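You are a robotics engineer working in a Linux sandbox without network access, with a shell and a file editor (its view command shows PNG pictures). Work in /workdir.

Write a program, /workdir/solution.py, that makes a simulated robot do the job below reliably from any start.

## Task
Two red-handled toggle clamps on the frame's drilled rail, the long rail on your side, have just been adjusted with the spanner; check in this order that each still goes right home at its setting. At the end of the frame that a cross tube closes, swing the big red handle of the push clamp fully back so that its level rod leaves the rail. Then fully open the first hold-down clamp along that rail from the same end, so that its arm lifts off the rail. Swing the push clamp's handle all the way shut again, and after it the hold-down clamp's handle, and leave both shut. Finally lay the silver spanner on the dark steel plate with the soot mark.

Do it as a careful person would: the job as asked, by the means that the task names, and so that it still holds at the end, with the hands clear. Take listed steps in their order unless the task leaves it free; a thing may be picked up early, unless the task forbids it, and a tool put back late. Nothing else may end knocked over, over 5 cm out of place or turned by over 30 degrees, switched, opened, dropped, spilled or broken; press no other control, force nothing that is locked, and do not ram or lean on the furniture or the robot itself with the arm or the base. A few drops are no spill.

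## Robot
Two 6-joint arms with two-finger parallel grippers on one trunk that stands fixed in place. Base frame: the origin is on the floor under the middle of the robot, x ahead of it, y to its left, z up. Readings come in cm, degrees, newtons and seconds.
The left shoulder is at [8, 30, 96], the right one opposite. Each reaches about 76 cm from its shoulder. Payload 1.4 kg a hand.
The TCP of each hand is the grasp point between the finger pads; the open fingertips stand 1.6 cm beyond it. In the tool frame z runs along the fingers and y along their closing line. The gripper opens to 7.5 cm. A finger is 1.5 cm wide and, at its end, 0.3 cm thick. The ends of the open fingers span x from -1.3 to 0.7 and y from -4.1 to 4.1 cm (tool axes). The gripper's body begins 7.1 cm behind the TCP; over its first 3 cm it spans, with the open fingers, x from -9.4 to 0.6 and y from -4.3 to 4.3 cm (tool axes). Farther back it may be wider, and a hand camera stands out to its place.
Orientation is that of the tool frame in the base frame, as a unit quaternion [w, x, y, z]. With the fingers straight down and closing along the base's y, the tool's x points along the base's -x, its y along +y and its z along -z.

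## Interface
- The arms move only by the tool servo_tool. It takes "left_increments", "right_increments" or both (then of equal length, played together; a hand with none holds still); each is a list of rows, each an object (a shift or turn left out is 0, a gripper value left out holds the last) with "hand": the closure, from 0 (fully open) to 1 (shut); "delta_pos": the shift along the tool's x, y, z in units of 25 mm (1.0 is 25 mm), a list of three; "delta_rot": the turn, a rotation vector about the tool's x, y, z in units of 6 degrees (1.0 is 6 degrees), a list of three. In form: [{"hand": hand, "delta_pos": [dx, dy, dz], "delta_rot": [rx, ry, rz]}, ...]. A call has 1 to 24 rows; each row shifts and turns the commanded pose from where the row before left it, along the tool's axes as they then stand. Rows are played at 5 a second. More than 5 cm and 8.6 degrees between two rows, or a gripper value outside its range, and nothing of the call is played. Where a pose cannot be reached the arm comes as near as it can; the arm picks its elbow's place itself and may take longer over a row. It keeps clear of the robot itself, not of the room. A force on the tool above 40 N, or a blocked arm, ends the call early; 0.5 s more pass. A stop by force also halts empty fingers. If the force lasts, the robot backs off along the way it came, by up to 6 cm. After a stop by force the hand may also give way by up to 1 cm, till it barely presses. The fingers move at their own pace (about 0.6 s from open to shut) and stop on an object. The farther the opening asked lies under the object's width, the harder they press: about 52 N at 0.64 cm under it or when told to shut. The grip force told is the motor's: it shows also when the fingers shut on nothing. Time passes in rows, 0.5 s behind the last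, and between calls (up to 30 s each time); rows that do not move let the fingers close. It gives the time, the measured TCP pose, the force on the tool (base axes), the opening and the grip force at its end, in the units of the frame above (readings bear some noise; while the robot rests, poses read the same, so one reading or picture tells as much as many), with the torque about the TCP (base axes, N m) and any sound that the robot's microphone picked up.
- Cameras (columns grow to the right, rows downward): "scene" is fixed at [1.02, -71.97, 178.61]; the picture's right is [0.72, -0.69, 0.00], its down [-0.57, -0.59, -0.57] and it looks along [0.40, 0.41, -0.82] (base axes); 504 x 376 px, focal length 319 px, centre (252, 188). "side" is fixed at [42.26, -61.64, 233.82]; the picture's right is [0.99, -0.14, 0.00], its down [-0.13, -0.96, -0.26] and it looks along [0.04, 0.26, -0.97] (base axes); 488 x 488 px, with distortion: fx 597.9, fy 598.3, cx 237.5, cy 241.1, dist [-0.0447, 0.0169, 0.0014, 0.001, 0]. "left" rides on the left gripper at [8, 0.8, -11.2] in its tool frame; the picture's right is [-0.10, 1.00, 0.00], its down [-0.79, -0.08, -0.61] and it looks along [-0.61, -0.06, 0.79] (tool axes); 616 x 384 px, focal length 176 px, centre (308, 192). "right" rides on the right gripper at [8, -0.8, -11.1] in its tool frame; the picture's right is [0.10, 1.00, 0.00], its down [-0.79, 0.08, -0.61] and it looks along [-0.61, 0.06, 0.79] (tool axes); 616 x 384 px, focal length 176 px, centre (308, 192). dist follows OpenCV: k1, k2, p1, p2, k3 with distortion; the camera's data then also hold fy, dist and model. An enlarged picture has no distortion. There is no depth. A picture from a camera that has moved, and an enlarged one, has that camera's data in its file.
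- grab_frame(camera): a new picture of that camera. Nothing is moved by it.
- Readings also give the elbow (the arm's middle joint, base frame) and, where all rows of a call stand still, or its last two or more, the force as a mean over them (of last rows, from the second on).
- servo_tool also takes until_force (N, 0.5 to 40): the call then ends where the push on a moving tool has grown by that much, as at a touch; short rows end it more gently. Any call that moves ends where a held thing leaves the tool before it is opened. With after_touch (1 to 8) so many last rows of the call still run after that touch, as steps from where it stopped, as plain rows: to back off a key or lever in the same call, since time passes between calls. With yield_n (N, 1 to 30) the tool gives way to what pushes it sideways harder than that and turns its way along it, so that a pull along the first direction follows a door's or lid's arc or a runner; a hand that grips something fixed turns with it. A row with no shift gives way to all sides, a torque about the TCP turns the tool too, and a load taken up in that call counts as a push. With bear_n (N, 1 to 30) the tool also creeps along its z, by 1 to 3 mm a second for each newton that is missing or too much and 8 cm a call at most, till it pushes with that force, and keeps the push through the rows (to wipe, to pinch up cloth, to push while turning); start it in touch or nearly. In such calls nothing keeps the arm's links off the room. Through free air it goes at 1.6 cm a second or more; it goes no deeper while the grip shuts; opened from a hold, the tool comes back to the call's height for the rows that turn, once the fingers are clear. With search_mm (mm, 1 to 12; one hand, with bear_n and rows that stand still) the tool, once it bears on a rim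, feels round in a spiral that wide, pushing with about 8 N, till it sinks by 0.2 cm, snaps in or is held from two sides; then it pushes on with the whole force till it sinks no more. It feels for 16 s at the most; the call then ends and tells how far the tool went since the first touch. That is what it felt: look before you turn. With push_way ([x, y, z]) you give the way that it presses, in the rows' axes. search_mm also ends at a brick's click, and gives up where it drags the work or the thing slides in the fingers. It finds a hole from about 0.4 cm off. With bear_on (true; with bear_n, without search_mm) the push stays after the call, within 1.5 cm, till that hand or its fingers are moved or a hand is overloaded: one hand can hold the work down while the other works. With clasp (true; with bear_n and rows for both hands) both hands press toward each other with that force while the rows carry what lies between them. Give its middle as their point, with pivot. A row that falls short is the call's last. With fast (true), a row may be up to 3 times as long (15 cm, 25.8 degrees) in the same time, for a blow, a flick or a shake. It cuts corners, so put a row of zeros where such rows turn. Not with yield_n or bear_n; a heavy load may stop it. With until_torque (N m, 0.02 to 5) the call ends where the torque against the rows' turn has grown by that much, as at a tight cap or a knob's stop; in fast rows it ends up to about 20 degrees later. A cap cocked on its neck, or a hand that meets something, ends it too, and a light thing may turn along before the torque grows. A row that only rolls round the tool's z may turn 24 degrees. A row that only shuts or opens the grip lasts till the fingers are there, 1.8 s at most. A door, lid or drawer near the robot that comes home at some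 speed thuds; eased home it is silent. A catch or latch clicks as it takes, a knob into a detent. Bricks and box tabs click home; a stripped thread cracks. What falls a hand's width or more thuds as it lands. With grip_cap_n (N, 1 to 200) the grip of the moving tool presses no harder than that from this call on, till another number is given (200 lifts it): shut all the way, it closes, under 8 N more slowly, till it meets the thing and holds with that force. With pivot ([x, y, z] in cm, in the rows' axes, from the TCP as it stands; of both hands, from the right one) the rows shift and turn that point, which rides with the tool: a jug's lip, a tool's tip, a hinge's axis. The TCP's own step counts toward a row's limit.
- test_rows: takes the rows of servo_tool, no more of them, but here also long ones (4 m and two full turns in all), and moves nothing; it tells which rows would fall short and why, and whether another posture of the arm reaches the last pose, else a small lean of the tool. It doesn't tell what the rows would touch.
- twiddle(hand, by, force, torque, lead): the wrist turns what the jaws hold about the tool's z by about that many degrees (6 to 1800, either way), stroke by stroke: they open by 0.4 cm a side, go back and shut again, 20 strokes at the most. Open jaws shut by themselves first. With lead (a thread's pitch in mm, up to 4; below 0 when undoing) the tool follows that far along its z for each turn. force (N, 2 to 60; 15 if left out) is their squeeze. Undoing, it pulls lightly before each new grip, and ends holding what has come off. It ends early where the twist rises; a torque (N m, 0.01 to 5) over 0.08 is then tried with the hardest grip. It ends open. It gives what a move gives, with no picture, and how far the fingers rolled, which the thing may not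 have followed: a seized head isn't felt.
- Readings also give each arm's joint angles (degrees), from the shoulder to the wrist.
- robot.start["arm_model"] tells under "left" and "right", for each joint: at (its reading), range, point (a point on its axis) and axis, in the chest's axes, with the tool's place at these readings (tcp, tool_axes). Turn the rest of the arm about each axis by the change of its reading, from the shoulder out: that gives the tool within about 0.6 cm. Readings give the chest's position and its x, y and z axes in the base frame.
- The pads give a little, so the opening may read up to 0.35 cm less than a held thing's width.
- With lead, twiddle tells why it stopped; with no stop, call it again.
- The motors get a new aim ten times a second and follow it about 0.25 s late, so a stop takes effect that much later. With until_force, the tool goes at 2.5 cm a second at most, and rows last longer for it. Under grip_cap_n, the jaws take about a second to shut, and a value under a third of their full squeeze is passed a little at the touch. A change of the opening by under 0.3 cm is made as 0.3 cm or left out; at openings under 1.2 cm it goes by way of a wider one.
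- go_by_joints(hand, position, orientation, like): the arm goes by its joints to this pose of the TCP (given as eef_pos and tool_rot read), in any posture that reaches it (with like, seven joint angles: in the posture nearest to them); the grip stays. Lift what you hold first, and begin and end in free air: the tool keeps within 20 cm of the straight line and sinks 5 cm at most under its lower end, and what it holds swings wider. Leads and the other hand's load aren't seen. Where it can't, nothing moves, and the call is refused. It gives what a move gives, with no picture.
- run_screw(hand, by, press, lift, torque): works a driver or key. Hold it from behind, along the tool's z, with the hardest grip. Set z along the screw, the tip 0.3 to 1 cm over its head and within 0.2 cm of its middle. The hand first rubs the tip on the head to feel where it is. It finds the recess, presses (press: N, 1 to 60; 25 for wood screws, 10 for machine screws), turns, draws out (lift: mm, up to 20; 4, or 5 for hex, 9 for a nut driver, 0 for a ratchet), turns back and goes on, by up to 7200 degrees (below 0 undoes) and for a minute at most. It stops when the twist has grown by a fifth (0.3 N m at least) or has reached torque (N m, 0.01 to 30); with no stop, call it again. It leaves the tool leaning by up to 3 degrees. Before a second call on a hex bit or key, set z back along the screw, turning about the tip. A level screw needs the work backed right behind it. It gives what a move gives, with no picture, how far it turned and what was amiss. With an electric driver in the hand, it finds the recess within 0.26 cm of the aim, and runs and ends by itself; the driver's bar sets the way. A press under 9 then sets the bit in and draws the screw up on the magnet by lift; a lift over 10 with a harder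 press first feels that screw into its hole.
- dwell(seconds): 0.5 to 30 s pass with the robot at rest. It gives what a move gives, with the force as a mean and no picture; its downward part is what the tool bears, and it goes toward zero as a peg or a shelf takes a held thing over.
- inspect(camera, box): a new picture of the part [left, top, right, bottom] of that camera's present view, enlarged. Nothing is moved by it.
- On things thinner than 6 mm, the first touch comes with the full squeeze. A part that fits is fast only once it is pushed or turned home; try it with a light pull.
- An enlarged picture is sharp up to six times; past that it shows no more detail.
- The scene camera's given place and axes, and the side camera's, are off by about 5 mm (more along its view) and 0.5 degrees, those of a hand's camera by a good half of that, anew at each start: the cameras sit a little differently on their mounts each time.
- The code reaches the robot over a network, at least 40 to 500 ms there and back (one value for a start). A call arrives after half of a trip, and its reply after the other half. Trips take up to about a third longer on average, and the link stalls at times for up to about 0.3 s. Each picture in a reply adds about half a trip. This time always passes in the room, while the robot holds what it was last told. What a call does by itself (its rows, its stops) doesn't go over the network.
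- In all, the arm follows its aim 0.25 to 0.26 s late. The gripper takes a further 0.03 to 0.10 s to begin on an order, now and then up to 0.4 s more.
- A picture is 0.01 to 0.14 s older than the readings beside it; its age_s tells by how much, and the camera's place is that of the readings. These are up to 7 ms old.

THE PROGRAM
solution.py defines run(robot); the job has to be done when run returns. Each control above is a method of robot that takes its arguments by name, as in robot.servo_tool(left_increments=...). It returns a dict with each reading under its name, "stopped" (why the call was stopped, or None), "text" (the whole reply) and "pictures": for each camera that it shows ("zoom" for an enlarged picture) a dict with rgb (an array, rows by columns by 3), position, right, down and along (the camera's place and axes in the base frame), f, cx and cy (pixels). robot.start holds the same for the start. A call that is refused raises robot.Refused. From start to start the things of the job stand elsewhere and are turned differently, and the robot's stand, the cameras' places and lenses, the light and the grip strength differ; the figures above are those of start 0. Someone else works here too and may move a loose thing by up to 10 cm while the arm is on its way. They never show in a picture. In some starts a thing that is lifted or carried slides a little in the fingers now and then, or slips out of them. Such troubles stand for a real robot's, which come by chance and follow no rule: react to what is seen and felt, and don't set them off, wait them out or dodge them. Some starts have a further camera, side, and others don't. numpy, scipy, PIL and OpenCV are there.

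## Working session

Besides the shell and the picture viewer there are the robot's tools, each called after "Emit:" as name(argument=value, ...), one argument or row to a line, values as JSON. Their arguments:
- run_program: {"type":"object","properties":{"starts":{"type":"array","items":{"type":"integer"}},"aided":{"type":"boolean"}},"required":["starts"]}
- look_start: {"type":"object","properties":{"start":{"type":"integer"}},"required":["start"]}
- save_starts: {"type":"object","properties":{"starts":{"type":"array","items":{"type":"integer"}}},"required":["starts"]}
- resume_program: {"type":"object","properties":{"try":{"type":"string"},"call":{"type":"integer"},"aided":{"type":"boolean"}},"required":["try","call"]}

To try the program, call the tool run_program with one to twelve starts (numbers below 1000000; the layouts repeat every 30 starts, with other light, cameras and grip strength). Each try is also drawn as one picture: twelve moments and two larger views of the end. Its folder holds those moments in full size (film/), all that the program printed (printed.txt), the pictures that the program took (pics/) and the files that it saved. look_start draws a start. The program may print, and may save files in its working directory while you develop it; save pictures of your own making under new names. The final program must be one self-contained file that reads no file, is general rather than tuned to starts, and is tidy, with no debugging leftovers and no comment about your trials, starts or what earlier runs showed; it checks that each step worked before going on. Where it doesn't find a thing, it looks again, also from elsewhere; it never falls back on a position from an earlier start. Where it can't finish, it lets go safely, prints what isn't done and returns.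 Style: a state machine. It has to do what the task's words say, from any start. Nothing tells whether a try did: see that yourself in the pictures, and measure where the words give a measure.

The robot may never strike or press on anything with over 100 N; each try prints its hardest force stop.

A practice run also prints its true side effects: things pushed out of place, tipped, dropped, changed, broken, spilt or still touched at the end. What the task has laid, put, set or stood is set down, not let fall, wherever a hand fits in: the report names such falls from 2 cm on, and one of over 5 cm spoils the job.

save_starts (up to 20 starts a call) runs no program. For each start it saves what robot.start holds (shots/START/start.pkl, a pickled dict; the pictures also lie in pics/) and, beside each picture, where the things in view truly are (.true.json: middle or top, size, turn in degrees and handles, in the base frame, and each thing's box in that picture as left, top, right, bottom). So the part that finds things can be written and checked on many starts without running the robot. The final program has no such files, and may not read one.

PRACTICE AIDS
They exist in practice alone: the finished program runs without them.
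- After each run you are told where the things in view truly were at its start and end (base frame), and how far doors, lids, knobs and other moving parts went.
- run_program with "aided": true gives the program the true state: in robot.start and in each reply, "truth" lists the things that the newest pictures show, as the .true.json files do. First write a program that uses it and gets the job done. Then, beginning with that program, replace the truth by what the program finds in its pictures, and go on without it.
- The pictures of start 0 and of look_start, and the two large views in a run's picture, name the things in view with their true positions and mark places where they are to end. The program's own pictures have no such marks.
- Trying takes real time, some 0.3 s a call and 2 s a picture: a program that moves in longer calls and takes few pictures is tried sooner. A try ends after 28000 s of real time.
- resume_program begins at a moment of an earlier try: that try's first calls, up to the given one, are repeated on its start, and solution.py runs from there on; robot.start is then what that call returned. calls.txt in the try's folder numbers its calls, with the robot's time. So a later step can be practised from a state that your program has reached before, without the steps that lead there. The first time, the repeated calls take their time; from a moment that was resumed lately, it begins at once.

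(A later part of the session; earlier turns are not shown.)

```bash
cd /workdir/dev; ls; ls src; wc -l src/*; cat build.sh; diff <(cat src/*.py) final_037.py
```

```text
ba.pkl
ba.py
base.py
build.sh
cal.pkl
cal.py
cal2.py
collect.py
common.py
det.pkl
e1.py
e10.py
e2.py
e3.py
e4.py
e5.py
e6.py
e7.py
e8.py
e9.py
ed.py
fin.py
final_026.py
final_028.py
final_032.py
final_037.py
harness.py
k.py
kin.py
lay.py
lay2.py
lib0.py
m1.py
m2.py
m3.py
pat.py
pf.py
pics.py
pp.py
probe.py
red.py
shapefit.py
sm.py
src
t.py
t21.py
t5.py
t6.py
tb.py
tc.py
td.py
tf.py
tg.py
th.pkl
th.py
ti.py
tj.pkl
tj.py
tk.py
tl.py
tm.py
tm_no.npy
tm_pl.npy
tm_sp.npy
tp.py
tt.py
u0.py
u1.py
u2.pkl
u2.py
u3.py
u4.py
u5.py
u6.py
w1.py
w2.py
w3.py
w4.py
00_about.py
10_geometry.py
15_errors.py
20_cell.py
30_view.py
32_fit.py
40_bench.py
50_kinematics.py
52_room.py
54_arm.py
60_strokes.py
65_transfer.py
70_cell.py
90_job.py
    6 src/00_about.py
   87 src/10_geometry.py
    4 src/15_errors.py
   84 src/20_cell.py
   78 src/30_view.py
  130 src/32_fit.py
  114 src/40_bench.py
   98 src/50_kinematics.py
   56 src/52_room.py
   94 src/54_arm.py
   96 src/60_strokes.py
  136 src/65_transfer.py
  339 src/70_cell.py
  203 src/90_job.py
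 1525 total
#!/bin/bash
# build.sh [final|dev|noside] [main file]
cd /workdir/dev
main=${2:-src/90_job.py}
if [ "$1" = final ]; then cat src/[0-8]*.py $main > ../solution.py
else (cat src/[0-8]*.py $main; echo; [ "$1" = noside ] && echo NO_SIDE=True || echo NO_SIDE=False; [ "$1" = blind ] && echo BLIND=True || echo BLIND=False; cat harness.py) > ../solution.py; fi
python3 -c "import sys; sys.path.insert(0,'/workdir'); sys.dont_write_bytecode=True; import solution" && wc -l ../solution.py
454,465d453
< def log_colours(rgb):
<     return np.log(cv2.GaussianBlur(rgb, (0, 0), 0.8) + 20)
< 
< 
< def edge_maps(colours):
<     """Two maps, the cosine and sine of the edges' doubled directions; they fade where there is no edge."""
<     slope_y, slope_x = np.gradient(colours, axis=(0, 1))
<     edges = ((slope_x + 1j * slope_y) ** 2).mean(-1)
<     edges /= np.abs(edges) + 0.025 ** 2
<     return np.dstack([edges.real, edges.imag])
< 
< 
471c459,462
<     colours = log_colours(sample(view.rgb, pixels))
---
>     colours = np.log(cv2.GaussianBlur(sample(view.rgb, pixels), (0, 0), 0.8) + 20)
>     slope_y, slope_x = np.gradient(colours, axis=(0, 1))
>     edges = ((slope_x + 1j * slope_y) ** 2).mean(-1)
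>     edges /= np.abs(edges) + 0.025 ** 2
475c466
<     maps = np.dstack([edge_maps(colours), np.clip((blue - red) / 0.12, 0, 1), -np.clip(unlike_steel, 0, 1)])
---
>     maps = np.dstack([edges.real, edges.imag, np.clip((blue - red) / 0.12, 0, 1), -np.clip(unlike_steel, 0, 1)])
855d845
< LEG_LENGTH = 4.0
866,870d855
<     def legs(self):
<         """The indices of the poses in the air, in runs along which the spanner's ends go about LEG_LENGTH."""
<         run = np.cumsum(norm(np.diff(carry(self.way[:-1], SPANNER_SPINE)[..., :2], axis=0)).max(1))
<         return np.split(np.arange(len(run)) + 1, np.flatnonzero(np.diff(run // LEG_LENGTH)) + 1)
< 
884,888d868
< def swivel(before, after, camera, grip):
<     """How far the held spanner has swung about the fingertips between two views of the hand's camera."""
<     return 0
< 
< 
1361d1340
< MOST_SWIVEL = 5
1371,1372c1350,1351
<         self.arm = self.spanner = self.plate = self.transfer = self.grip_view = None
<         self.on_plate, self.failed, self.droops = False, [], 0
---
>         self.arm = self.spanner = self.plate = self.transfer = None
>         self.on_plate, self.failed = False, []
1471c1450
<         view = self.grip_view = self.cell.whole_view(arm.side)
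---
>         view = self.cell.whole_view(arm.side)
1478,1483d1456
<     def hangs_level(self):
<         view = self.cell.whole_view(self.arm.side)
<         level = abs(swivel(self.grip_view, view, self.arm.camera, self.transfer.grip)) < MOST_SWIVEL
<         self.droops += not level
<         return level
< 
1485,1488c1458
<         """Heights count from where the bench was felt.
< 
<         If the hand is stopped, or the spanner droops so that its end might shove the plate, it is put down there.
<         """
---
>         """Heights count from where the bench was felt. If the hand is stopped, the spanner is put down there."""
1491d1460
<         aims = np.array([arm.model.pushing(pose, (0, 0, SPANNER_WEIGHT)) for pose in way])
1493c1462
<         if not all(arm.play(aims[leg], pace=1.5) and self.hangs_level() for leg in self.transfer.legs()):
---
>         if not arm.play([arm.model.pushing(pose, (0, 0, SPANNER_WEIGHT)) for pose in way[1:-1]], pace=1.5):
```

```bash
cd /workdir/dev; cat src/65_transfer.py; cat src/90_job.py
```

```text
# ---------------------------------------------------------------------------------------------
# Moving the spanner
# ---------------------------------------------------------------------------------------------

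PLATE_THICKNESS = 0.4
CARRY_HEIGHT = 2.6
HOVER_HEIGHT = 6.0
LEG_LENGTH = 4.0
SPANNER_SPINE = np.linspace((-9.2, 0, 0.5), (9.2, 0, 0.5), 7)


@dataclass
class Transfer:
    """A grip on the spanner (the tool's pose in its frame) and the spanner's poses on its way."""
    grip: np.ndarray
    way: np.ndarray
    cost: float

    def legs(self):
        """The indices of the poses in the air, in runs along which the spanner's ends go about LEG_LENGTH."""
        run = np.cumsum(norm(np.diff(carry(self.way[:-1], SPANNER_SPINE)[..., :2], axis=0)).max(1))
        return np.split(np.arange(len(run)) + 1, np.flatnonzero(np.diff(run // LEG_LENGTH)) + 1)


def spanner_grips():
    """Grips across the shank, how the spanner turns into each as the fingers shut, and how awkward each is.

    Leaning the hand, gripping off the middle and coming at the shank askew all add reach.
    """
    leans, offsets = (-25, -12, 0, 12, 22, 30, 36, 42), (-5, -3, 0, 2, 4, 5.5)
    end, lean, behind, skew = np.array(list(product((0, 180), leans, offsets, (-22, 0, 22)))).T
    places = turn(Z, end) @ shift(-behind)
    return (places @ turn(Y, 180 - lean) @ shift(-0.2, 0, -1.6), places @ turn(Z, skew) @ np.linalg.inv(places),
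            (lean / 70) ** 2 + (behind / 8) ** 2 + (skew / 35) ** 2)


def swivel(before, after, camera, grip):
    """How far the held spanner has swung about the fingertips between two views of the hand's camera."""
    return 0


def crowding(room, poses):
    """Like Room.strain, for the spanner itself."""
    points = carry(poses, SPANNER_SPINE)
    free = np.minimum(room.distance(points), box_distance(points, ROBOT_BOXES)).min(-1)
    return np.clip(1 - (free - 1) / 3, 0, 2) ** 2


def carrying_way(room, grip, start, end):
    """The cost and poses of a low way that stays over the bench and clear of what lies on it.

    A spanner that reaches under the robot's chest is drawn out before it is lifted.
    """
    to_jig = np.linalg.inv(room.jig)
    first, last = (np.r_[origin(pose), bearing(pose[:3, X])] for pose in to_jig @ [start, end])
    twist, high = wrap(last[3] - first[3]), BENCH + CARRY_HEIGHT
    covered = box_distance(carry(start, SPANNER_SPINE), ROBOT_BOXES).min() < 3
    ways, costs = [], []
    for turned, share, ahead, inward, drawn in product((twist, twist - np.copysign(360, twist)), (0, 0.5, 1),
                                                       (0.2, 0.5, 0.8), (5, 9, 13), (0, 5)):
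        via = np.array([first[0] + ahead * (last[0] - first[0]), BENCH_EDGE - inward, high, first[3] + share * turned])
        out = first[:2] + drawn * (via - first)[:2] / norm((via - first)[:2])
        lifted = (*out, first[2] + 0.3, first[3]) if covered else (*first[:2], high, first[3])
        corners = [(*out, high, first[3]), via, (*last[:2], high, first[3] + turned)]
        x, y, z, yaw = np.concatenate([[lifted], *np.linspace(corners[:2], corners[1:], 10, axis=1)]).T
        ways.append(room.jig @ shift(x, y, z) @ turn(Z, yaw))
        costs.append(np.hypot(np.diff(x), np.diff(y)).sum() / 150 + drawn / 15 + abs(inward - 9) / 100)
    ways = np.array(ways)
    crowded = crowding(room, ways[:, 1:])
    costs = costs + room.strain(ways @ grip, touching=True).max(1) + crowded.max(1) + crowded.mean(1)
    return costs.min(), np.r_[[start], ways[costs.argmin()], [end]]


class TransferPlanner:
    """Plans how the spanner gets to the plate. It shuns tool poses like those with which a pick-up failed."""

    def __init__(self, room, plate, failed):
        self.room, self.plate, self.failed = room, plate, failed

    def strain(self, poses, height):
        return self.room.strain(np.array([poses, shift(z=height) @ poses]), touching=True).max(0)

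    def onto(self, spanner, targets, drawbacks):
        """The best way to bring the spanner to one of the target poses with a single grip, if there is one."""
        grips, turns, costs = spanner_grips()
        starts = spanner @ turns
        picking = self.strain(starts @ grips, HOVER_HEIGHT)
        costs = costs + picking + np.maximum(crowding(self.room, starts) - crowding(self.room, spanner), 0)
        for pose in self.failed:
            costs += 0.7 * (norm(origin((starts @ grips - pose) @ shift(-4, 0, -10))) < 3)
        drawbacks, options = drawbacks + crowding(self.room, targets), []
        for start, grip, cost in compress(zip(starts, grips, costs), picking < 1):
            placing = self.strain(targets @ grip, CARRY_HEIGHT)
            twists = np.abs(wrap(bearing(targets[:, :3, X]) - bearing(start[:3, X])))
            totals = np.where(placing < 1, cost + placing + drawbacks + twists / 900, np.inf)
            options.append((totals.min(), grip, start, targets[totals.argmin()]))
        best = None
        for cost, grip, start, target in sorted(options, key=lambda option: option[0])[:25]:
            if cost >= (best.cost - 0.1 if best else np.inf):
                break
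            detour, way = carrying_way(self.room, grip, start, target)
            if self.room.strain(way @ grip, touching=True).max() < 1 and (not best or cost + detour / 2 < best.cost):
                best = Transfer(grip, way, cost + detour / 2)
        return best

    def onto_plate(self, spanner):
        """A transfer to the plate's middle, lengthwise if it can be; a far plate may be met a little short."""
        short, yaw = np.array(list(product((0, 1, 2), range(0, 360, 10)))).T
        back = (self.room.model.base - origin(self.plate)) * [1, 1, 0]
        targets = pose_of(short[:, None] * back / norm(back)) @ self.plate @ shift(z=PLATE_THICKNESS) @ turn(Z, yaw)
        return self.onto(spanner, targets, (short / 2.2) ** 2 + 0.2 * np.sin(np.radians(yaw)) ** 2)

    def onto_open_bench(self, spanner):
        """A transfer to where the hand has room for another grip, with the spanner pointing away from the arm."""
        along, inward, yaw = np.array(list(product(range(-36, 9, 3), (7, 10, 13), range(0, 360, 20)))).T
        targets = self.room.jig @ shift(along, BENCH_EDGE - inward, BENCH) @ turn(Z, yaw)
        reach = origin(targets) - self.room.model.base
        drawbacks = (((norm(reach[:, :2]) - 48) / 12) ** 2 + 2 * (norm(origin(targets - self.plate)) < 19)
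                     + 2 * np.sin(np.radians(bearing(targets[:, :3, X]) - bearing(reach))) ** 2)
        best = np.argsort(drawbacks)[:200]
        return self.onto(spanner, targets[best], drawbacks[best])

    def next_transfer(self, spanner):
        """Straight to the plate, unless that is so strained that changing grip on the way is easier."""
        direct = self.onto_plate(spanner)
        if direct and direct.cost < 1:
            return direct
        first = self.onto_open_bench(spanner)
        second = first and self.onto_plate(first.way[-1])
        if second and (not direct or max(first.cost, second.cost) + 0.5 < direct.cost):
            return first
        if not direct:
            raise Setback('the hand cannot bring the spanner to the plate')
        return direct


# ---------------------------------------------------------------------------------------------
# The job
# ---------------------------------------------------------------------------------------------

class State(Enum):
    RAISE_ARMS = 'raising the arms'
    FIND_JIG = 'finding the clamps'
    CALIBRATE = 'calibrating the cameras'
    OPEN_PUSH = 'opening the push clamp'
    OPEN_HOLD = 'opening the hold-down clamp'
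    SHUT_PUSH = 'shutting the push clamp'
    SHUT_HOLD = 'shutting the hold-down clamp'
    CHECK_HANDLE = 'looking where the handle stands'
    SURVEY_BENCH = 'finding the spanner and the plate'
    HOVER = 'bringing the hand over the spanner'
    PICK_UP = 'picking up the spanner'
    CARRY = 'carrying the spanner'
    SET_DOWN = 'laying the spanner on the plate'
    LET_GO = 'letting go of the spanner'
    RETIRE = 'taking the hands away'
    GIVE_UP = 'giving up'
    DONE = 'done'


# For each handle move: the clamp, the angle that it is to reach and the state that follows then.
HANDLE_MOVES = {State.OPEN_PUSH: (PUSH, PUSH.travel, State.OPEN_HOLD),
                State.OPEN_HOLD: (HOLD, HOLD.travel, State.SHUT_PUSH),
                State.SHUT_PUSH: (PUSH, 0, State.SHUT_HOLD),
                State.SHUT_HOLD: (HOLD, 0, State.SURVEY_BENCH)}
AFTER_SETBACK = {State.CALIBRATE: State.FIND_JIG, State.HOVER: State.SURVEY_BENCH, State.PICK_UP: State.LET_GO,
                 **dict.fromkeys(HANDLE_MOVES, State.CHECK_HANDLE)}
STEPS = (*HANDLE_MOVES, State.SET_DOWN, State.RETIRE)
SPANNER_STATES = State.SURVEY_BENCH, State.HOVER, State.PICK_UP, State.CARRY, State.SET_DOWN, State.LET_GO
MOST_VISITS = {state: 24 if state in SPANNER_STATES else 9 for state in State}
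AHEAD = np.linspace((60, -35, 95), (60, 35, 95), 5)
SHANK_WIDTHS = 1.1, 2.6
SPANNER_OPENING = 4.5
SPANNER_WEIGHT = 1.2  # N
MOST_SWIVEL = 5


class Job:
    """Each state's method returns the next state. A setback leads to the same state, but see AFTER_SETBACK."""

    def __init__(self, robot):
        self.robot, self.cell = robot, Cell(robot)
        self.state, self.visits, self.finished = State.RAISE_ARMS, Counter(), set()
        self.move, self.stalled = None, False
        self.arm = self.spanner = self.plate = self.transfer = self.grip_view = None
        self.on_plate, self.failed, self.droops = False, [], 0

    def run(self):
        while self.state is not State.DONE:
            self.visits[self.state] += 1
            if self.visits[self.state] > MOST_VISITS[self.state]:
                self.state = State.GIVE_UP
            action = self.move_handle if self.state in HANDLE_MOVES else getattr(self, self.state.name.lower())
            try:
                self.state = action()
            except (Setback, self.robot.Refused) as trouble:
                print(f'While {self.state.value}: {trouble}')
                self.state = AFTER_SETBACK.get(self.state, self.state)

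    def raise_arms(self):
        """A hand may begin right beside a handle, so a first look at the jig comes before any move."""
        self.cell.find_jig([self.cell.whole_view(name) for name in self.cell.cameras])
        for arm in self.cell.arms:
            self.cell.lift(arm)
        for arm in self.cell.arms:
            self.cell.rest(arm, AHEAD, always=True)
        return State.FIND_JIG

    def find_jig(self):
        """If the fixed cameras did not suffice, the hands' cameras sweep the room as well, each time from higher up."""
        cell, again, views = self.cell, self.visits[State.FIND_JIG] - 1, []
        if again:
            cell.forget_jig()
            for arm, yaw in product(cell.arms, (-25, 0, 25, 50)):
                cell.travel(arm, arm.model.forward(np.array([yaw * arm.outward, -again, 72 - 3 * again, 75, 0, 0])))
                views.append(cell.whole_view(arm.side))
        if not cell.find_jig([cell.whole_view(name) for name in cell.cameras] + views):
            raise Setback('no pattern of red grips is in sight')
        bench = origin(cell.jig @ shift(*SIDE_BENCH, BENCH))
        self.arm = min(cell.arms, key=lambda arm: norm(arm.model.base - bench))
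        return State.CALIBRATE

    def calibrate(self):
        self.cell.engage(self.arm)
        self.cell.note_shut_clamps()
        return State.OPEN_PUSH

    def move_handle(self):
        self.move, self.stalled, self.visits[State.CHECK_HANDLE] = self.state, False, 0
        clamp, goal, _ = HANDLE_MOVES[self.move]
        self.stalled = self.cell.work(clamp, goal)
        return State.CHECK_HANDLE

    def check_handle(self):
        """An open handle, which is harder to measure, may read a little short if it was felt to meet its stop."""
        clamp, goal, following = HANDLE_MOVES[self.move]
        slack = 2.5 if goal == 0 else 1.5 * self.visits[self.move] if self.stalled else 1
        if abs(self.cell.measure(clamp) - goal) > slack:
            return self.move
        self.finished.add(self.move)
        return following

    def survey_bench(self):
        """Finds the two, and whether the spanner lies well on the plate. It is put straight once at most."""
        self.cell.engage(self.arm)
        self.plate = self.cell.locate(self.arm, PLATE, self.plate)
        self.spanner = self.cell.locate(self.arm, SPANNER, self.spanner)
        along, across, _ = origin(np.linalg.inv(self.plate) @ self.spanner)
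        off_middle = np.hypot(along / 3, across / 2)
        if off_middle < (1.5 if self.on_plate else 1):
            self.finished.add(State.SET_DOWN)
            return State.RETIRE
        self.on_plate = off_middle < 1.5
        return State.HOVER

    def hover(self):
        """Plans the spanner's next move and, since it may be moved at any time, looks at it from just above.

        If it shows clearly a little way off, the move is planned anew; otherwise the whole bench is searched again.
        """
        arm, expected, self.spanner = self.arm, self.spanner, None
        self.transfer = TransferPlanner(self.cell.room(arm), self.plate, self.failed).next_transfer(expected)
        grip = self.transfer.way[0] @ self.transfer.grip
        self.failed.append(grip)
        arm.set_fingers(SPANNER_OPENING)
        self.cell.travel(arm, shift(z=HOVER_HEIGHT) @ grip)
        view = self.cell.whole_view(arm.side)
        there, _ = find_shape(view, SPANNER, expected, (2, 1), yaws=(-3, 0, 3))
        nearby, pose = find_shape(view, SPANNER, expected, (10, 6), yaws=range(-15, 16, 3))
        if there > max(GOOD_MATCH / 3, nearby - 0.08):
            return State.PICK_UP
        if nearby < 0.9 * GOOD_MATCH or self.visits[State.HOVER] % 4 == 0:
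            return State.SURVEY_BENCH
        self.spanner = pose
        self.failed.pop()
        return State.HOVER

    def pick_up(self):
        """The grip counts as failed unless it has the shank's width and the camera shows it at the planned place."""
        arm, spanner = self.arm, self.transfer.way[0]
        arm.touch_down(spanner @ self.transfer.grip)
        arm.set_fingers(0)
        if not SHANK_WIDTHS[0] < arm.opening < SHANK_WIDTHS[1]:
            raise Setback("the fingers missed the spanner's shank")
        view = self.grip_view = self.cell.whole_view(arm.side)
        there, along = (find_shape(view, HELD_SPANNER, spanner, (reach, 1), yaws=(-3, 0, 3))[0] for reach in (4, 10))
        if there <= max(0, along - 0.08):
            raise Setback('the fingers hold the spanner at the wrong place')
        self.failed.pop()
        return State.CARRY

    def hangs_level(self):
        view = self.cell.whole_view(self.arm.side)
        level = abs(swivel(self.grip_view, view, self.arm.camera, self.transfer.grip)) < MOST_SWIVEL
        self.droops += not level
        return level

    def carry(self):
        """Heights count from where the bench was felt.

        If the hand is stopped, or the spanner droops so that its end might shove the plate, it is put down there.
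        """
        arm, way = self.arm, self.transfer.way @ self.transfer.grip
        way = shift(z=arm.pose[2, 3] - way[0, 2, 3]) @ way
        aims = np.array([arm.model.pushing(pose, (0, 0, SPANNER_WEIGHT)) for pose in way])
        self.spanner = self.transfer.way[-1]
        if not all(arm.play(aims[leg], pace=1.5) and self.hangs_level() for leg in self.transfer.legs()):
            held = arm.pose @ np.linalg.inv(self.transfer.grip)
            self.spanner = shift(*origin(held)[:2], BENCH) @ turn(Z, bearing(held[:3, X]))
        return State.SET_DOWN if arm.opening > 0.3 else State.LET_GO

    def set_down(self):
        self.arm.touch_down(self.spanner @ self.transfer.grip)
        return State.LET_GO

    def let_go(self):
        arm = self.arm
        arm.relax()
        arm.set_fingers(SPANNER_OPENING)
        arm.move([shift(z=1.5) @ arm.pose, shift(z=3) @ arm.pose @ shift(z=-3)], pace=1.2)
        return State.SURVEY_BENCH

    def retire(self):
        for arm in self.cell.arms:
            self.cell.rest(arm, AHEAD, always=True)
        print('Both clamps were opened fully and are shut again; the spanner lies on the plate.')
        return State.DONE

    def give_up(self):
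        for arm in self.cell.arms:
            with suppress(Setback, self.robot.Refused):
                arm.set_fingers(SPANNER_OPENING)
                self.cell.rest(arm, AHEAD, always=True)
        print('Not done:', '; '.join(step.value for step in STEPS if step not in self.finished))
        return State.DONE


def run(robot):
    Job(robot).run()
```

```bash
cd /workdir/dev; cat src/00_about.py src/10_geometry.py src/20_cell.py src/30_view.py src/40_bench.py; cat collect.py base.py u0.py
```

```text
"""Checks two toggle clamps of a welding jig, then lays the spanner on the sooty plate.

The jig is found by its red grips, which also serve to calibrate the cameras and the arms. Each handle
is led along its arc till it stands, and its angle is then measured in a picture. The spanner and the
plate are found by their outlines. Job, at the end, is the state machine that runs it all.
"""
from collections import Counter, defaultdict
from contextlib import suppress
from copy import copy
from dataclasses import dataclass, replace
from enum import Enum
from itertools import compress, permutations, product

import cv2
import numpy as np
from scipy.linalg import block_diag
from scipy.spatial.transform import Rotation

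# ---------------------------------------------------------------------------------------------
# Geometry. Lengths are in cm and angles in degrees; a pose is a 4 x 4 matrix or an array of them.
# ---------------------------------------------------------------------------------------------

X, Y, Z = 0, 1, 2


def about(axis, deg):
    """Rotation matrices about a coordinate axis."""
    a = np.radians(np.asarray(deg, float))
    i, j = (axis + 1) % 3, (axis + 2) % 3
    m = np.zeros(a.shape + (3, 3))
    m[..., axis, axis] = 1
    m[..., i, i] = m[..., j, j] = np.cos(a)
    m[..., j, i], m[..., i, j] = np.sin(a), -np.sin(a)
    return m


def pose_of(place=(0, 0, 0), axes=np.eye(3)):
    place = np.asarray(place, float)
    pose = np.zeros(np.broadcast_shapes(place.shape[:-1], axes.shape[:-2]) + (4, 4))
    pose[..., :3, :3], pose[..., :3, 3], pose[..., 3, 3] = axes, place, 1
    return pose


def shift(x=0.0, y=0.0, z=0.0):
    return pose_of(np.stack(np.broadcast_arrays(x, y, z), -1))


def turn(axis, deg):
    return pose_of(axes=about(axis, deg))


def origin(pose):
    return pose[..., :3, 3]


def carry(pose, points):
    """Points given in the frame of a pose, in the frame around it."""
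    return points @ np.swapaxes(pose[..., :3, :3], -1, -2) + pose[..., None, :3, 3]


def spin(vector):
    return Rotation.from_rotvec(vector, degrees=True).as_matrix()


def spin_vector(axes):
    return Rotation.from_matrix(axes).as_rotvec(degrees=True)


def gap(pose, base):
    """Shift and rotation vector, in the outer axes, that lead from base to pose."""
    return np.r_[origin(pose) - origin(base), spin_vector(pose[:3, :3] @ base[:3, :3].T)]


def nudged(pose, step):
    return pose_of(origin(pose) + step[:3], spin(step[3:]) @ pose[..., :3, :3])


def motion(step):
    return pose_of(step[:3], spin(step[3:6]))


def bearing(vector):
    return np.degrees(np.arctan2(vector[..., 1], vector[..., 0]))


def wrap(deg):
    return (np.asarray(deg) + 180) % 360 - 180


def norm(vectors):
    return np.linalg.norm(vectors, axis=-1)


# ---------------------------------------------------------------------------------------------
# The welding jig, in its own frame: the origin is on the floor under the push clamp's hinge,
# x points at the drilled rail and y along it, away from the closed end.
# ---------------------------------------------------------------------------------------------

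@dataclass(frozen=True, eq=False)
class Clamp:
    """A toggle clamp's handle. Its red grip runs along x of root; sections are (distance, width, height).

    It is hard to move below the angle stiff; elsewhere force (N) at pinch_at on the grip is enough.
    """
    name: str
    hinge: tuple
    root: np.ndarray
    sections: tuple
    sense: int
    travel: float
    stiff: float
    pinch_at: float
    force: float
    facing: float = 0.0

    def grip(self, angle):
        """Pose of the grip's root when the handle is opened by that angle."""
        return pose_of(self.hinge, about(Z, self.facing) @ about(Y, self.sense * np.asarray(angle))) @ self.root

    def vertices(self, angle):
        octagon = [(a * y, b * z) for y, z in ((0.5, 0.36), (0.38, 0.5)) for a, b in product((-1, 1), repeat=2)]
        return carry(self.grip(angle), np.array([(x, y * w, z * h) for x, w, h in self.sections for y, z in octagon]))

    def balls(self, angle):
        line = np.linspace(self.hinge, origin(self.grip(angle) @ shift(self.sections[-1][0] - 1.2)), 8)
        return np.c_[line, np.full(len(line), 1.2)]


PUSH = Clamp('push clamp', (0, 0, 90.2), shift(6.33, 0, 4.42) @ turn(Y, -33.5),
             ((0, 1.2, 1.82), (3.6, 1.2, 2.22), (7.15, 1.15, 2.02), (7.6, 1.1, 1.36), (7.75, 0.7, 0.85)),
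             sense=-1, travel=115, stiff=0, pinch_at=5.2, force=11)
HOLD = Clamp('hold-down clamp', (10.9, 28.0, 95.6), shift(-2.22, 0, 0.61) @ turn(Y, 180),
             ((0, 1.4, 0.72), (1.6, 1.77, 0.85), (3.5, 1.63, 0.8), (3.82, 1.4, 0.78), (4.1, 0.74, 0.6)),
             sense=1, travel=62, stiff=7, pinch_at=2.8, force=8)
CLAMPS = (PUSH, HOLD,
          replace(PUSH, name='far push clamp', hinge=(0, 52.4, 90.2)),
          replace(HOLD, name='far hold-down clamp', hinge=(10.9, 78.2, 95.6)),
          replace(HOLD, name='end tube clamp', hinge=(29.8, 8.6, 95.6), facing=-90),
          replace(HOLD, name='cross tube clamp', hinge=(30.4, 60.7, 95.6), facing=-90),
          replace(HOLD, name='plain rail clamp', hinge=(50.6, 27.9, 95.6), facing=180))

BENCH = 76.0
BENCH_EDGE = -12.5
SIDE_BENCH, SIDE_BENCH_REACH = (-13, -24), (37, 15)
RED = 0.17

# Room that the arms keep out of, as lower and upper corners.
JIG_BOXES = np.array([
    [(16.9, -11, 0), (60, 150, 95)],            # rails, tubes and end stops
    [(26, -2, 0), (60, 150, 99.5)],             # clamps beyond the drilled rail
    *[[(-0.7, y - 2.3, 0), (17, y + 2.3, 92.5)] for y in (0, 52.4)],      # push clamps' bodies
    *[[(9.7, y - 2.2, 0), (20.3, y + 2.2, 94)] for y in (28, 78.2)],      # hold-down clamps' bases
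    *[[(13, y - 1, 0), (20.3, y + 1, 103.5)] for y in (28, 78.2)],        # their arms, raised or not
    [(-70, -90, 0), (-10, -36.3, 80.5)],        # tools at the back of the side bench
    [(-16.3, -52, 0), (-10, -33.2, 82.5)],      # mallet's head
    [(-50, -25, 0), (-43, -18, 82.5)],          # tape measure
    [(-46, -22, 0), (-41.3, -17, 82.5)],
    [(-70, -36, 0), (-43.2, -28, 97.5)],          # spray bottles
    [(-70, -26, 0), (-51, -15, 97.5)],
])
UNKNOWN_BOXES = np.array([[(40, -200, 0), (300, 200, 103.5)]])
ROBOT_BOXES = np.array([
    [(-8, -44, 77.5), (15.3, 44, 85.5)],        # chest
    [(-5, -4, 0), (3, 4, 200)],                 # mast
    *[[(1, y - 5, 80), (12, y + 5, 100)] for y in (-30, 30)],             # shoulders
])


def box_distance(points, boxes):
    beyond = np.maximum(boxes[:, 0] - points[..., None, :], points[..., None, :] - boxes[:, 1])
    return (norm(np.maximum(beyond, 0)) + np.minimum(beyond.max(-1), 0)).min(-1)


def ball_distance(points, balls):
    return (norm(points[..., None, :] - balls[..., None, :, :3]) - balls[..., None, :, 3]).min(-1)


# ---------------------------------------------------------------------------------------------
# Seeing the clamps
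# ---------------------------------------------------------------------------------------------

class View:
    """A picture and its camera's pose. A hand camera's view also holds the arm's joint readings."""

    def __init__(self, name, picture, joints=None):
        self.name, self.joints = name, joints
        self.rgb = np.asarray(picture['rgb'], np.float32)
        self.given = pose_of(picture['position'], np.array([picture[k] for k in ('right', 'down', 'along')]).T)
        self.pose = self.given
        self.f = picture['f']
        self.centre = np.array([picture['cx'], picture['cy']]) - 0.5
        self.size = np.array(self.rgb.shape[1::-1])
        r, g, b = cv2.split(cv2.GaussianBlur(self.rgb, (0, 0), 0.6))
        self.red = (r - np.maximum(g, b) - np.abs(g - b)) / (r + 25)

    def lens(self, points):
        """Pixels of points in the camera's frame."""
        return self.centre + self.f * points[..., :2] / np.maximum(points[..., 2:], 1e-3)

    def project(self, points):
        return self.lens(carry(np.linalg.inv(self.pose), points))

    def holds(self, pixels):
        return ((pixels > 1) & (pixels < self.size - 2)).all(-1)

    def shows(self, pixels):
        """Which pixels lie in the picture and beside the gripper."""
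        return self.holds(pixels) & ((self.joints is None) | beside_gripper((pixels - self.centre) / self.f))

    def at_height(self, pixels, z):
        """Where the rays through those pixels that look down meet a level plane."""
        rays = np.c_[(pixels - self.centre) / self.f, np.ones(len(pixels))] @ self.pose[:3, :3].T
        rays = rays[rays[:, 2] < 0]
        return origin(self.pose) + rays * ((z - origin(self.pose)[2]) / rays[:, 2:])

    def red_spots(self):
        _, _, stats, centres = cv2.connectedComponentsWithStats((self.red > RED).astype(np.uint8))
        areas = stats[1:, cv2.CC_STAT_AREA]
        return centres[1:][[i for i in np.argsort(-areas)[:24] if areas[i] >= 6]]


def beside_gripper(slopes):
    """Whether a hand camera's rays (right and down, over along) pass the wedge that the gripper fills."""
    return np.abs(slopes[..., 0]) > np.minimum(2 * slopes[..., 1] + 0.65, 0.8)


def sample(image, pixels):
    return cv2.remap(image, np.clip(pixels, -9, 9999).astype(np.float32), None, cv2.INTER_LINEAR,
                     borderMode=cv2.BORDER_REPLICATE)


def silhouette(pixels, count=48):
    """Evenly spaced points round a convex body, as blends of its vertices, and their outward normals."""
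    ring = cv2.convexHull(pixels.astype(np.float32), returnPoints=False)[:, 0]
    sides = pixels[np.roll(ring, -1)] - pixels[ring]
    run = np.r_[0, np.cumsum(norm(sides))]
    share, side = np.modf(np.interp((np.arange(count) + 0.5) / count * run[-1], run, np.arange(len(run))))
    side = side.astype(int)
    blend = np.zeros((count, len(pixels)))
    blend[np.arange(count), ring[side]] = 1 - share
    blend[np.arange(count), np.roll(ring, -1)[side]] += share
    return blend, sides[side, ::-1] * [1, -1] / norm(sides[side])[:, None]


def red_edges(view, pixels, normals, reach):
    """How far along each normal the nearest edge from red to not red lies; inf where there is none."""
    steps = np.linspace(-reach, reach, 41)
    profile = sample(view.red, pixels[:, None] + steps[:, None] * normals[:, None])
    profile = profile - np.clip(0.5 * profile.max(1, keepdims=True), RED, 0.3)
    falls = (profile[:, :-1] > 0) & (profile[:, 1:] <= 0)
    places = steps[:-1] + (steps[1] - steps[0]) * profile[:, :-1] / np.maximum(-np.diff(profile), 1e-6)
    places = np.where(falls, places, np.inf)
    return places[np.arange(len(places)), np.abs(places).argmin(1)]


# ---------------------------------------------------------------------------------------------
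# Seeing the spanner and the plate. Places and directions in a top view are complex numbers.
# ---------------------------------------------------------------------------------------------

SCALE = 5  # pixels to a cm in a top view
GOOD_MATCH, SURE_MATCH = 0.5, 0.58


def line(start, end, weight):
    """Rows of place, direction and weight along a straight edge."""
    places = np.linspace(start, end, int(abs(end - start) * SCALE))
    return np.c_[places, np.gradient(places), np.full(len(places), weight / len(places))]


def arc(centre, radius, first, last, weight):
    spokes = radius * np.exp(1j * np.radians(np.linspace(first, last, 40)))
    return np.c_[centre + spokes, 1j * spokes, np.full(len(spokes), weight / len(spokes))]


def rectangle(length, width, weight):
    corners = (length * np.array([1, -1, -1, 1]) + 1j * width * np.array([1, 1, -1, -1])) / 2
    return np.concatenate([line(a, b, weight * abs(b - a) / (2 * length + 2 * width))
                           for a, b in zip(corners, np.roll(corners, -1))])


@dataclass(frozen=True, eq=False)
class Shape:
    """A flat steel thing: its edges, where it is bluer or less blue than the bench, and where it is plain grey.

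    Each of its sides has to show, so that one straight edge of something else does not pass for it.
    """
    name: str
    edges: np.ndarray
    blue: np.ndarray
    grey: np.ndarray
    sides: tuple = ()


SHANK = tuple(line(-7.8 + 0.8 * side, 4.5 + 0.8 * side, 0.15) for side in (1j, -1j))
SPANNER = Shape('spanner',
                edges=np.concatenate([arc(-9.3, 1.37, 40, 320, 0.2), arc(-9.3, 0.93, 0, 351, 0.22),
                                      arc(9.1, 1.9, 60, 300, 0.2), *SHANK,
                                      *[line(4.5 + 0.85 * side, 7.2 + 1.1 * side, 0.04) for side in (1j, -1j)]]),
                blue=np.concatenate([line(-7 + side, 6 + side, weight)
                                     for side, weight in ((0j, 0.1), (2j, -0.05), (-2j, -0.05))]),
                grey=rectangle(12, 0.8, 0.5), sides=SHANK)
HELD_SPANNER = replace(SPANNER, sides=())  # the fingers hide its shank
PLATE = Shape('plate', edges=rectangle(15, 9, 0.5), blue=np.r_[rectangle(13.4, 7.4, 0.5), rectangle(16.6, 10.6, -0.5)],
              grey=rectangle(13.4, 7.4, 0.2))


def patch(middle, reach):
    """Nine points that span the bench round a pose."""
    return carry(middle, np.array(list(product((-1, 0, 1), (-1, 0, 1), (0,)))) * [*reach, 0])


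def stencil(places, values):
    reach = 12 * SCALE
    pixels = np.round(places * SCALE) + reach * (1 + 1j)
    image = np.zeros((2 * reach + 1, 2 * reach + 1), np.float32)
    np.add.at(image, (pixels.imag.astype(int), pixels.real.astype(int)), values)
    return image


def log_colours(rgb):
    return np.log(cv2.GaussianBlur(rgb, (0, 0), 0.8) + 20)


def edge_maps(colours):
    """Two maps, the cosine and sine of the edges' doubled directions; they fade where there is no edge."""
    slope_y, slope_x = np.gradient(colours, axis=(0, 1))
    edges = ((slope_x + 1j * slope_y) ** 2).mean(-1)
    edges /= np.abs(edges) + 0.025 ** 2
    return np.dstack([edges.real, edges.imag])


def top_view(view, middle, reach):
    """Maps round a pose: the edges' doubled directions, what is bluer than the bench, what is coloured or black."""
    x, y = np.meshgrid(*(np.arange(-side * SCALE, side * SCALE + 1) / SCALE for side in reach))
    pixels = view.project(carry(middle, np.dstack([x, y, np.full_like(x, 0.5)])))
    seen = cv2.erode(view.holds(pixels).astype(np.uint8), np.ones((5, 5))) > 0
    colours = log_colours(sample(view.rgb, pixels))
    light = colours[..., 0] >= np.percentile(colours[..., 0], 60)
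    red, green, blue = np.moveaxis(colours - np.median(colours[light], 0), -1, 0)
    unlike_steel = np.maximum((np.abs(blue - red - 0.07) - 0.27) / 0.15, (-green - 0.8) / 0.3)
    maps = np.dstack([edge_maps(colours), np.clip((blue - red) / 0.12, 0, 1), -np.clip(unlike_steel, 0, 1)])
    return (maps * seen[..., None]).astype(np.float32)


def support(maps, centre, turned, edge):
    """How well an edge of a shape lies, give or take a pixel, on edges of its own direction in a top view."""
    places, ways = turned * edge[:, 0], turned * edge[:, 1] / np.abs(edge[:, 1])
    pixels = np.round(centre + places * SCALE + np.outer((-1j, 0, 1j), ways))
    seen = maps[pixels.imag.astype(int), pixels.real.astype(int), :2] @ [1, 1j]
    return (-seen / ways ** 2).real.mean(1).max()


def find_shape(view, shape, middle, reach, yaws=range(0, 360, 3)):
    """The score and pose of the shape's best match within reach (along x and y) of a pose on the bench."""
    maps = top_view(view, middle, np.add(reach, 12))
    places, ways, weights = shape.edges.T
    found = []
    for yaw in yaws:
        turned = np.exp(1j * np.radians(yaw))
        across = -weights * (turned * ways / np.abs(ways)) ** 2
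        pattern = np.dstack([stencil(turned * places, across.real), stencil(turned * places, across.imag),
                             *[stencil(turned * area[:, 0], area[:, 2].real) for area in (shape.blue, shape.grey)]])
        _, score, _, pixel = cv2.minMaxLoc(cv2.matchTemplate(maps, pattern, cv2.TM_CCORR))
        centre = complex(*np.add(pixel, 12 * SCALE))
        score -= max([0, *(0.6 - support(maps, centre, turned, side) for side in shape.sides)])
        found.append((score, middle @ shift(*np.divide(pixel, SCALE) - reach) @ turn(Z, yaw)))
    return max(found, key=lambda match: match[0])



# ---- data collection: random transfers, no clamps ----
RNG=None; DATA=[]; FORCE=[200]
_c=Job.calibrate
def _cal2(job):
    global RNG
    _c(job); RNG=np.random.default_rng(int(abs(job.cell.jig[0,3])*1e4)); return State.SURVEY_BENCH
Job.calibrate=_cal2
_g=spanner_grips
def spanner_grips():
    g,t,c=_g(); return g,t,RNG.uniform(0,1.5,len(c))
def _next(pl,sp):
    al,inw,yaw=np.array(list(product(range(-32,-8,3),(9,12),range(0,360,20)))).T
    T=pl.room.jig@shift(al,BENCH_EDGE-inw,BENCH)@turn(Z,yaw); d=np.abs(norm(origin(T-sp))-9)/5+3*(norm(origin(T-pl.plate))<19); b=np.argsort(d)[:120]
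    FORCE[0]=RNG.choice([200,200,6]); return pl.onto(sp,T[b],d[b])
TransferPlanner.next_transfer=_next
_sf=Arm.set_fingers
Arm.set_fingers=lambda a,o,force=200:_sf(a,o,float(FORCE[0]) if o==0 else force)
_pu=Job.pick_up
def _pick(job):
    r=_pu(job); SPY.grab_frame(camera='scene'); DATA.append(dict(grip=job.transfer.grip,camera=job.arm.camera,f=job.grip_view.f,centre=job.grip_view.centre,force=FORCE[0],w=job.arm.opening,shots=[(job.grip_view.rgb.astype(np.uint8),SPY.T['spanner'],job.arm.pose)])); return r
Job.pick_up=_pick
def _hl(job):
    v=job.cell.whole_view(job.arm.side); DATA[-1]['shots'].append((v.rgb.astype(np.uint8),SPY.T['spanner'],job.arm.pose)); return True
Job.hangs_level=_hl
_lg=Job.let_go
def _let(job):
    r=_lg(job); pickle.dump(DATA,open('carry.pkl','wb')); SHOTS.clear(); return State.DONE if len(DATA)>=12 else r
Job.let_go=_let
from common import *
import time,sys
for f in sorted(glob.glob('/workdir/dev/src/[1-8]*.py')): exec(compile(open(f).read(),f,'exec'))
np.set_printoptions(precision=2,suppress=True,linewidth=200)
def true_jig(T):
    P=np.array(T['near push clamp']['pivot']); a=-np.array(T['near push clamp']['axis']); u=np.cross(a,[0,0,1])
    return shift(P[0],P[1])@turn(Z,bearing(u))
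def pose_from(st,side):
    return pose_of(st[side+'_eef_pos'],Rotation.from_quat(np.roll(st[side+'_tool_rot'],-1)).as_matrix())
def run_views(run,s):
    L=runlog(run); K={k:Kinematics(load(s%30),k) for k in ('right','left')}; out=[]
    for e in L.values():
        if 'pic' in e:
            n=e['kw']['camera']; v=View(n,pic(e['pic']),K[n].inverse(pose_from(e['read'],n))[0] if n in K else None)
            v.e=e; v.angles=dict.fromkeys(CLAMPS,0.); 
            for c,k in ((PUSH,'near push clamp'),(HOLD,'drilled rail near clamp')): v.angles[c]=(e['T'].get(k) or {}).get('now',0)
            out.append(v)
    return out,K
from base import *
def mkview(s):
    v=View.__new__(View); v.name=s['name']; v.rgb=s['rgb'].astype(np.float32); v.pose=v.given=s['pose']; v.f=s['f']; v.centre=s['centre']; v.joints=s['joints']; v.size=np.array(v.rgb.shape[1::-1]); return v
def tpose(t): return shift(*t['centre'][:2],BENCH)@turn(Z,t['yaw'])
def flat(v,middle,reach,z=0.5,S=SCALE):
    x,y=np.meshgrid(*(np.arange(-side*S,side*S+1)/S for side in reach))
    px=v.project(carry(middle,np.dstack([x,y,np.full_like(x,z)])))
    return (sample(v.rgb,px)*v.holds(px)[...,None]).astype(np.uint8)
def draw(im,middle,reach,pose,shape,col,S=SCALE):
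    p=shape.edges[::4,0]; l=carry(np.linalg.inv(middle)@pose,np.c_[p.real,p.imag,0*p.real])[:,:2]
    for q in (l+reach)*S: cv2.circle(im,(int(round(q[0])),int(round(q[1]))),0,col,1)
    return im
```

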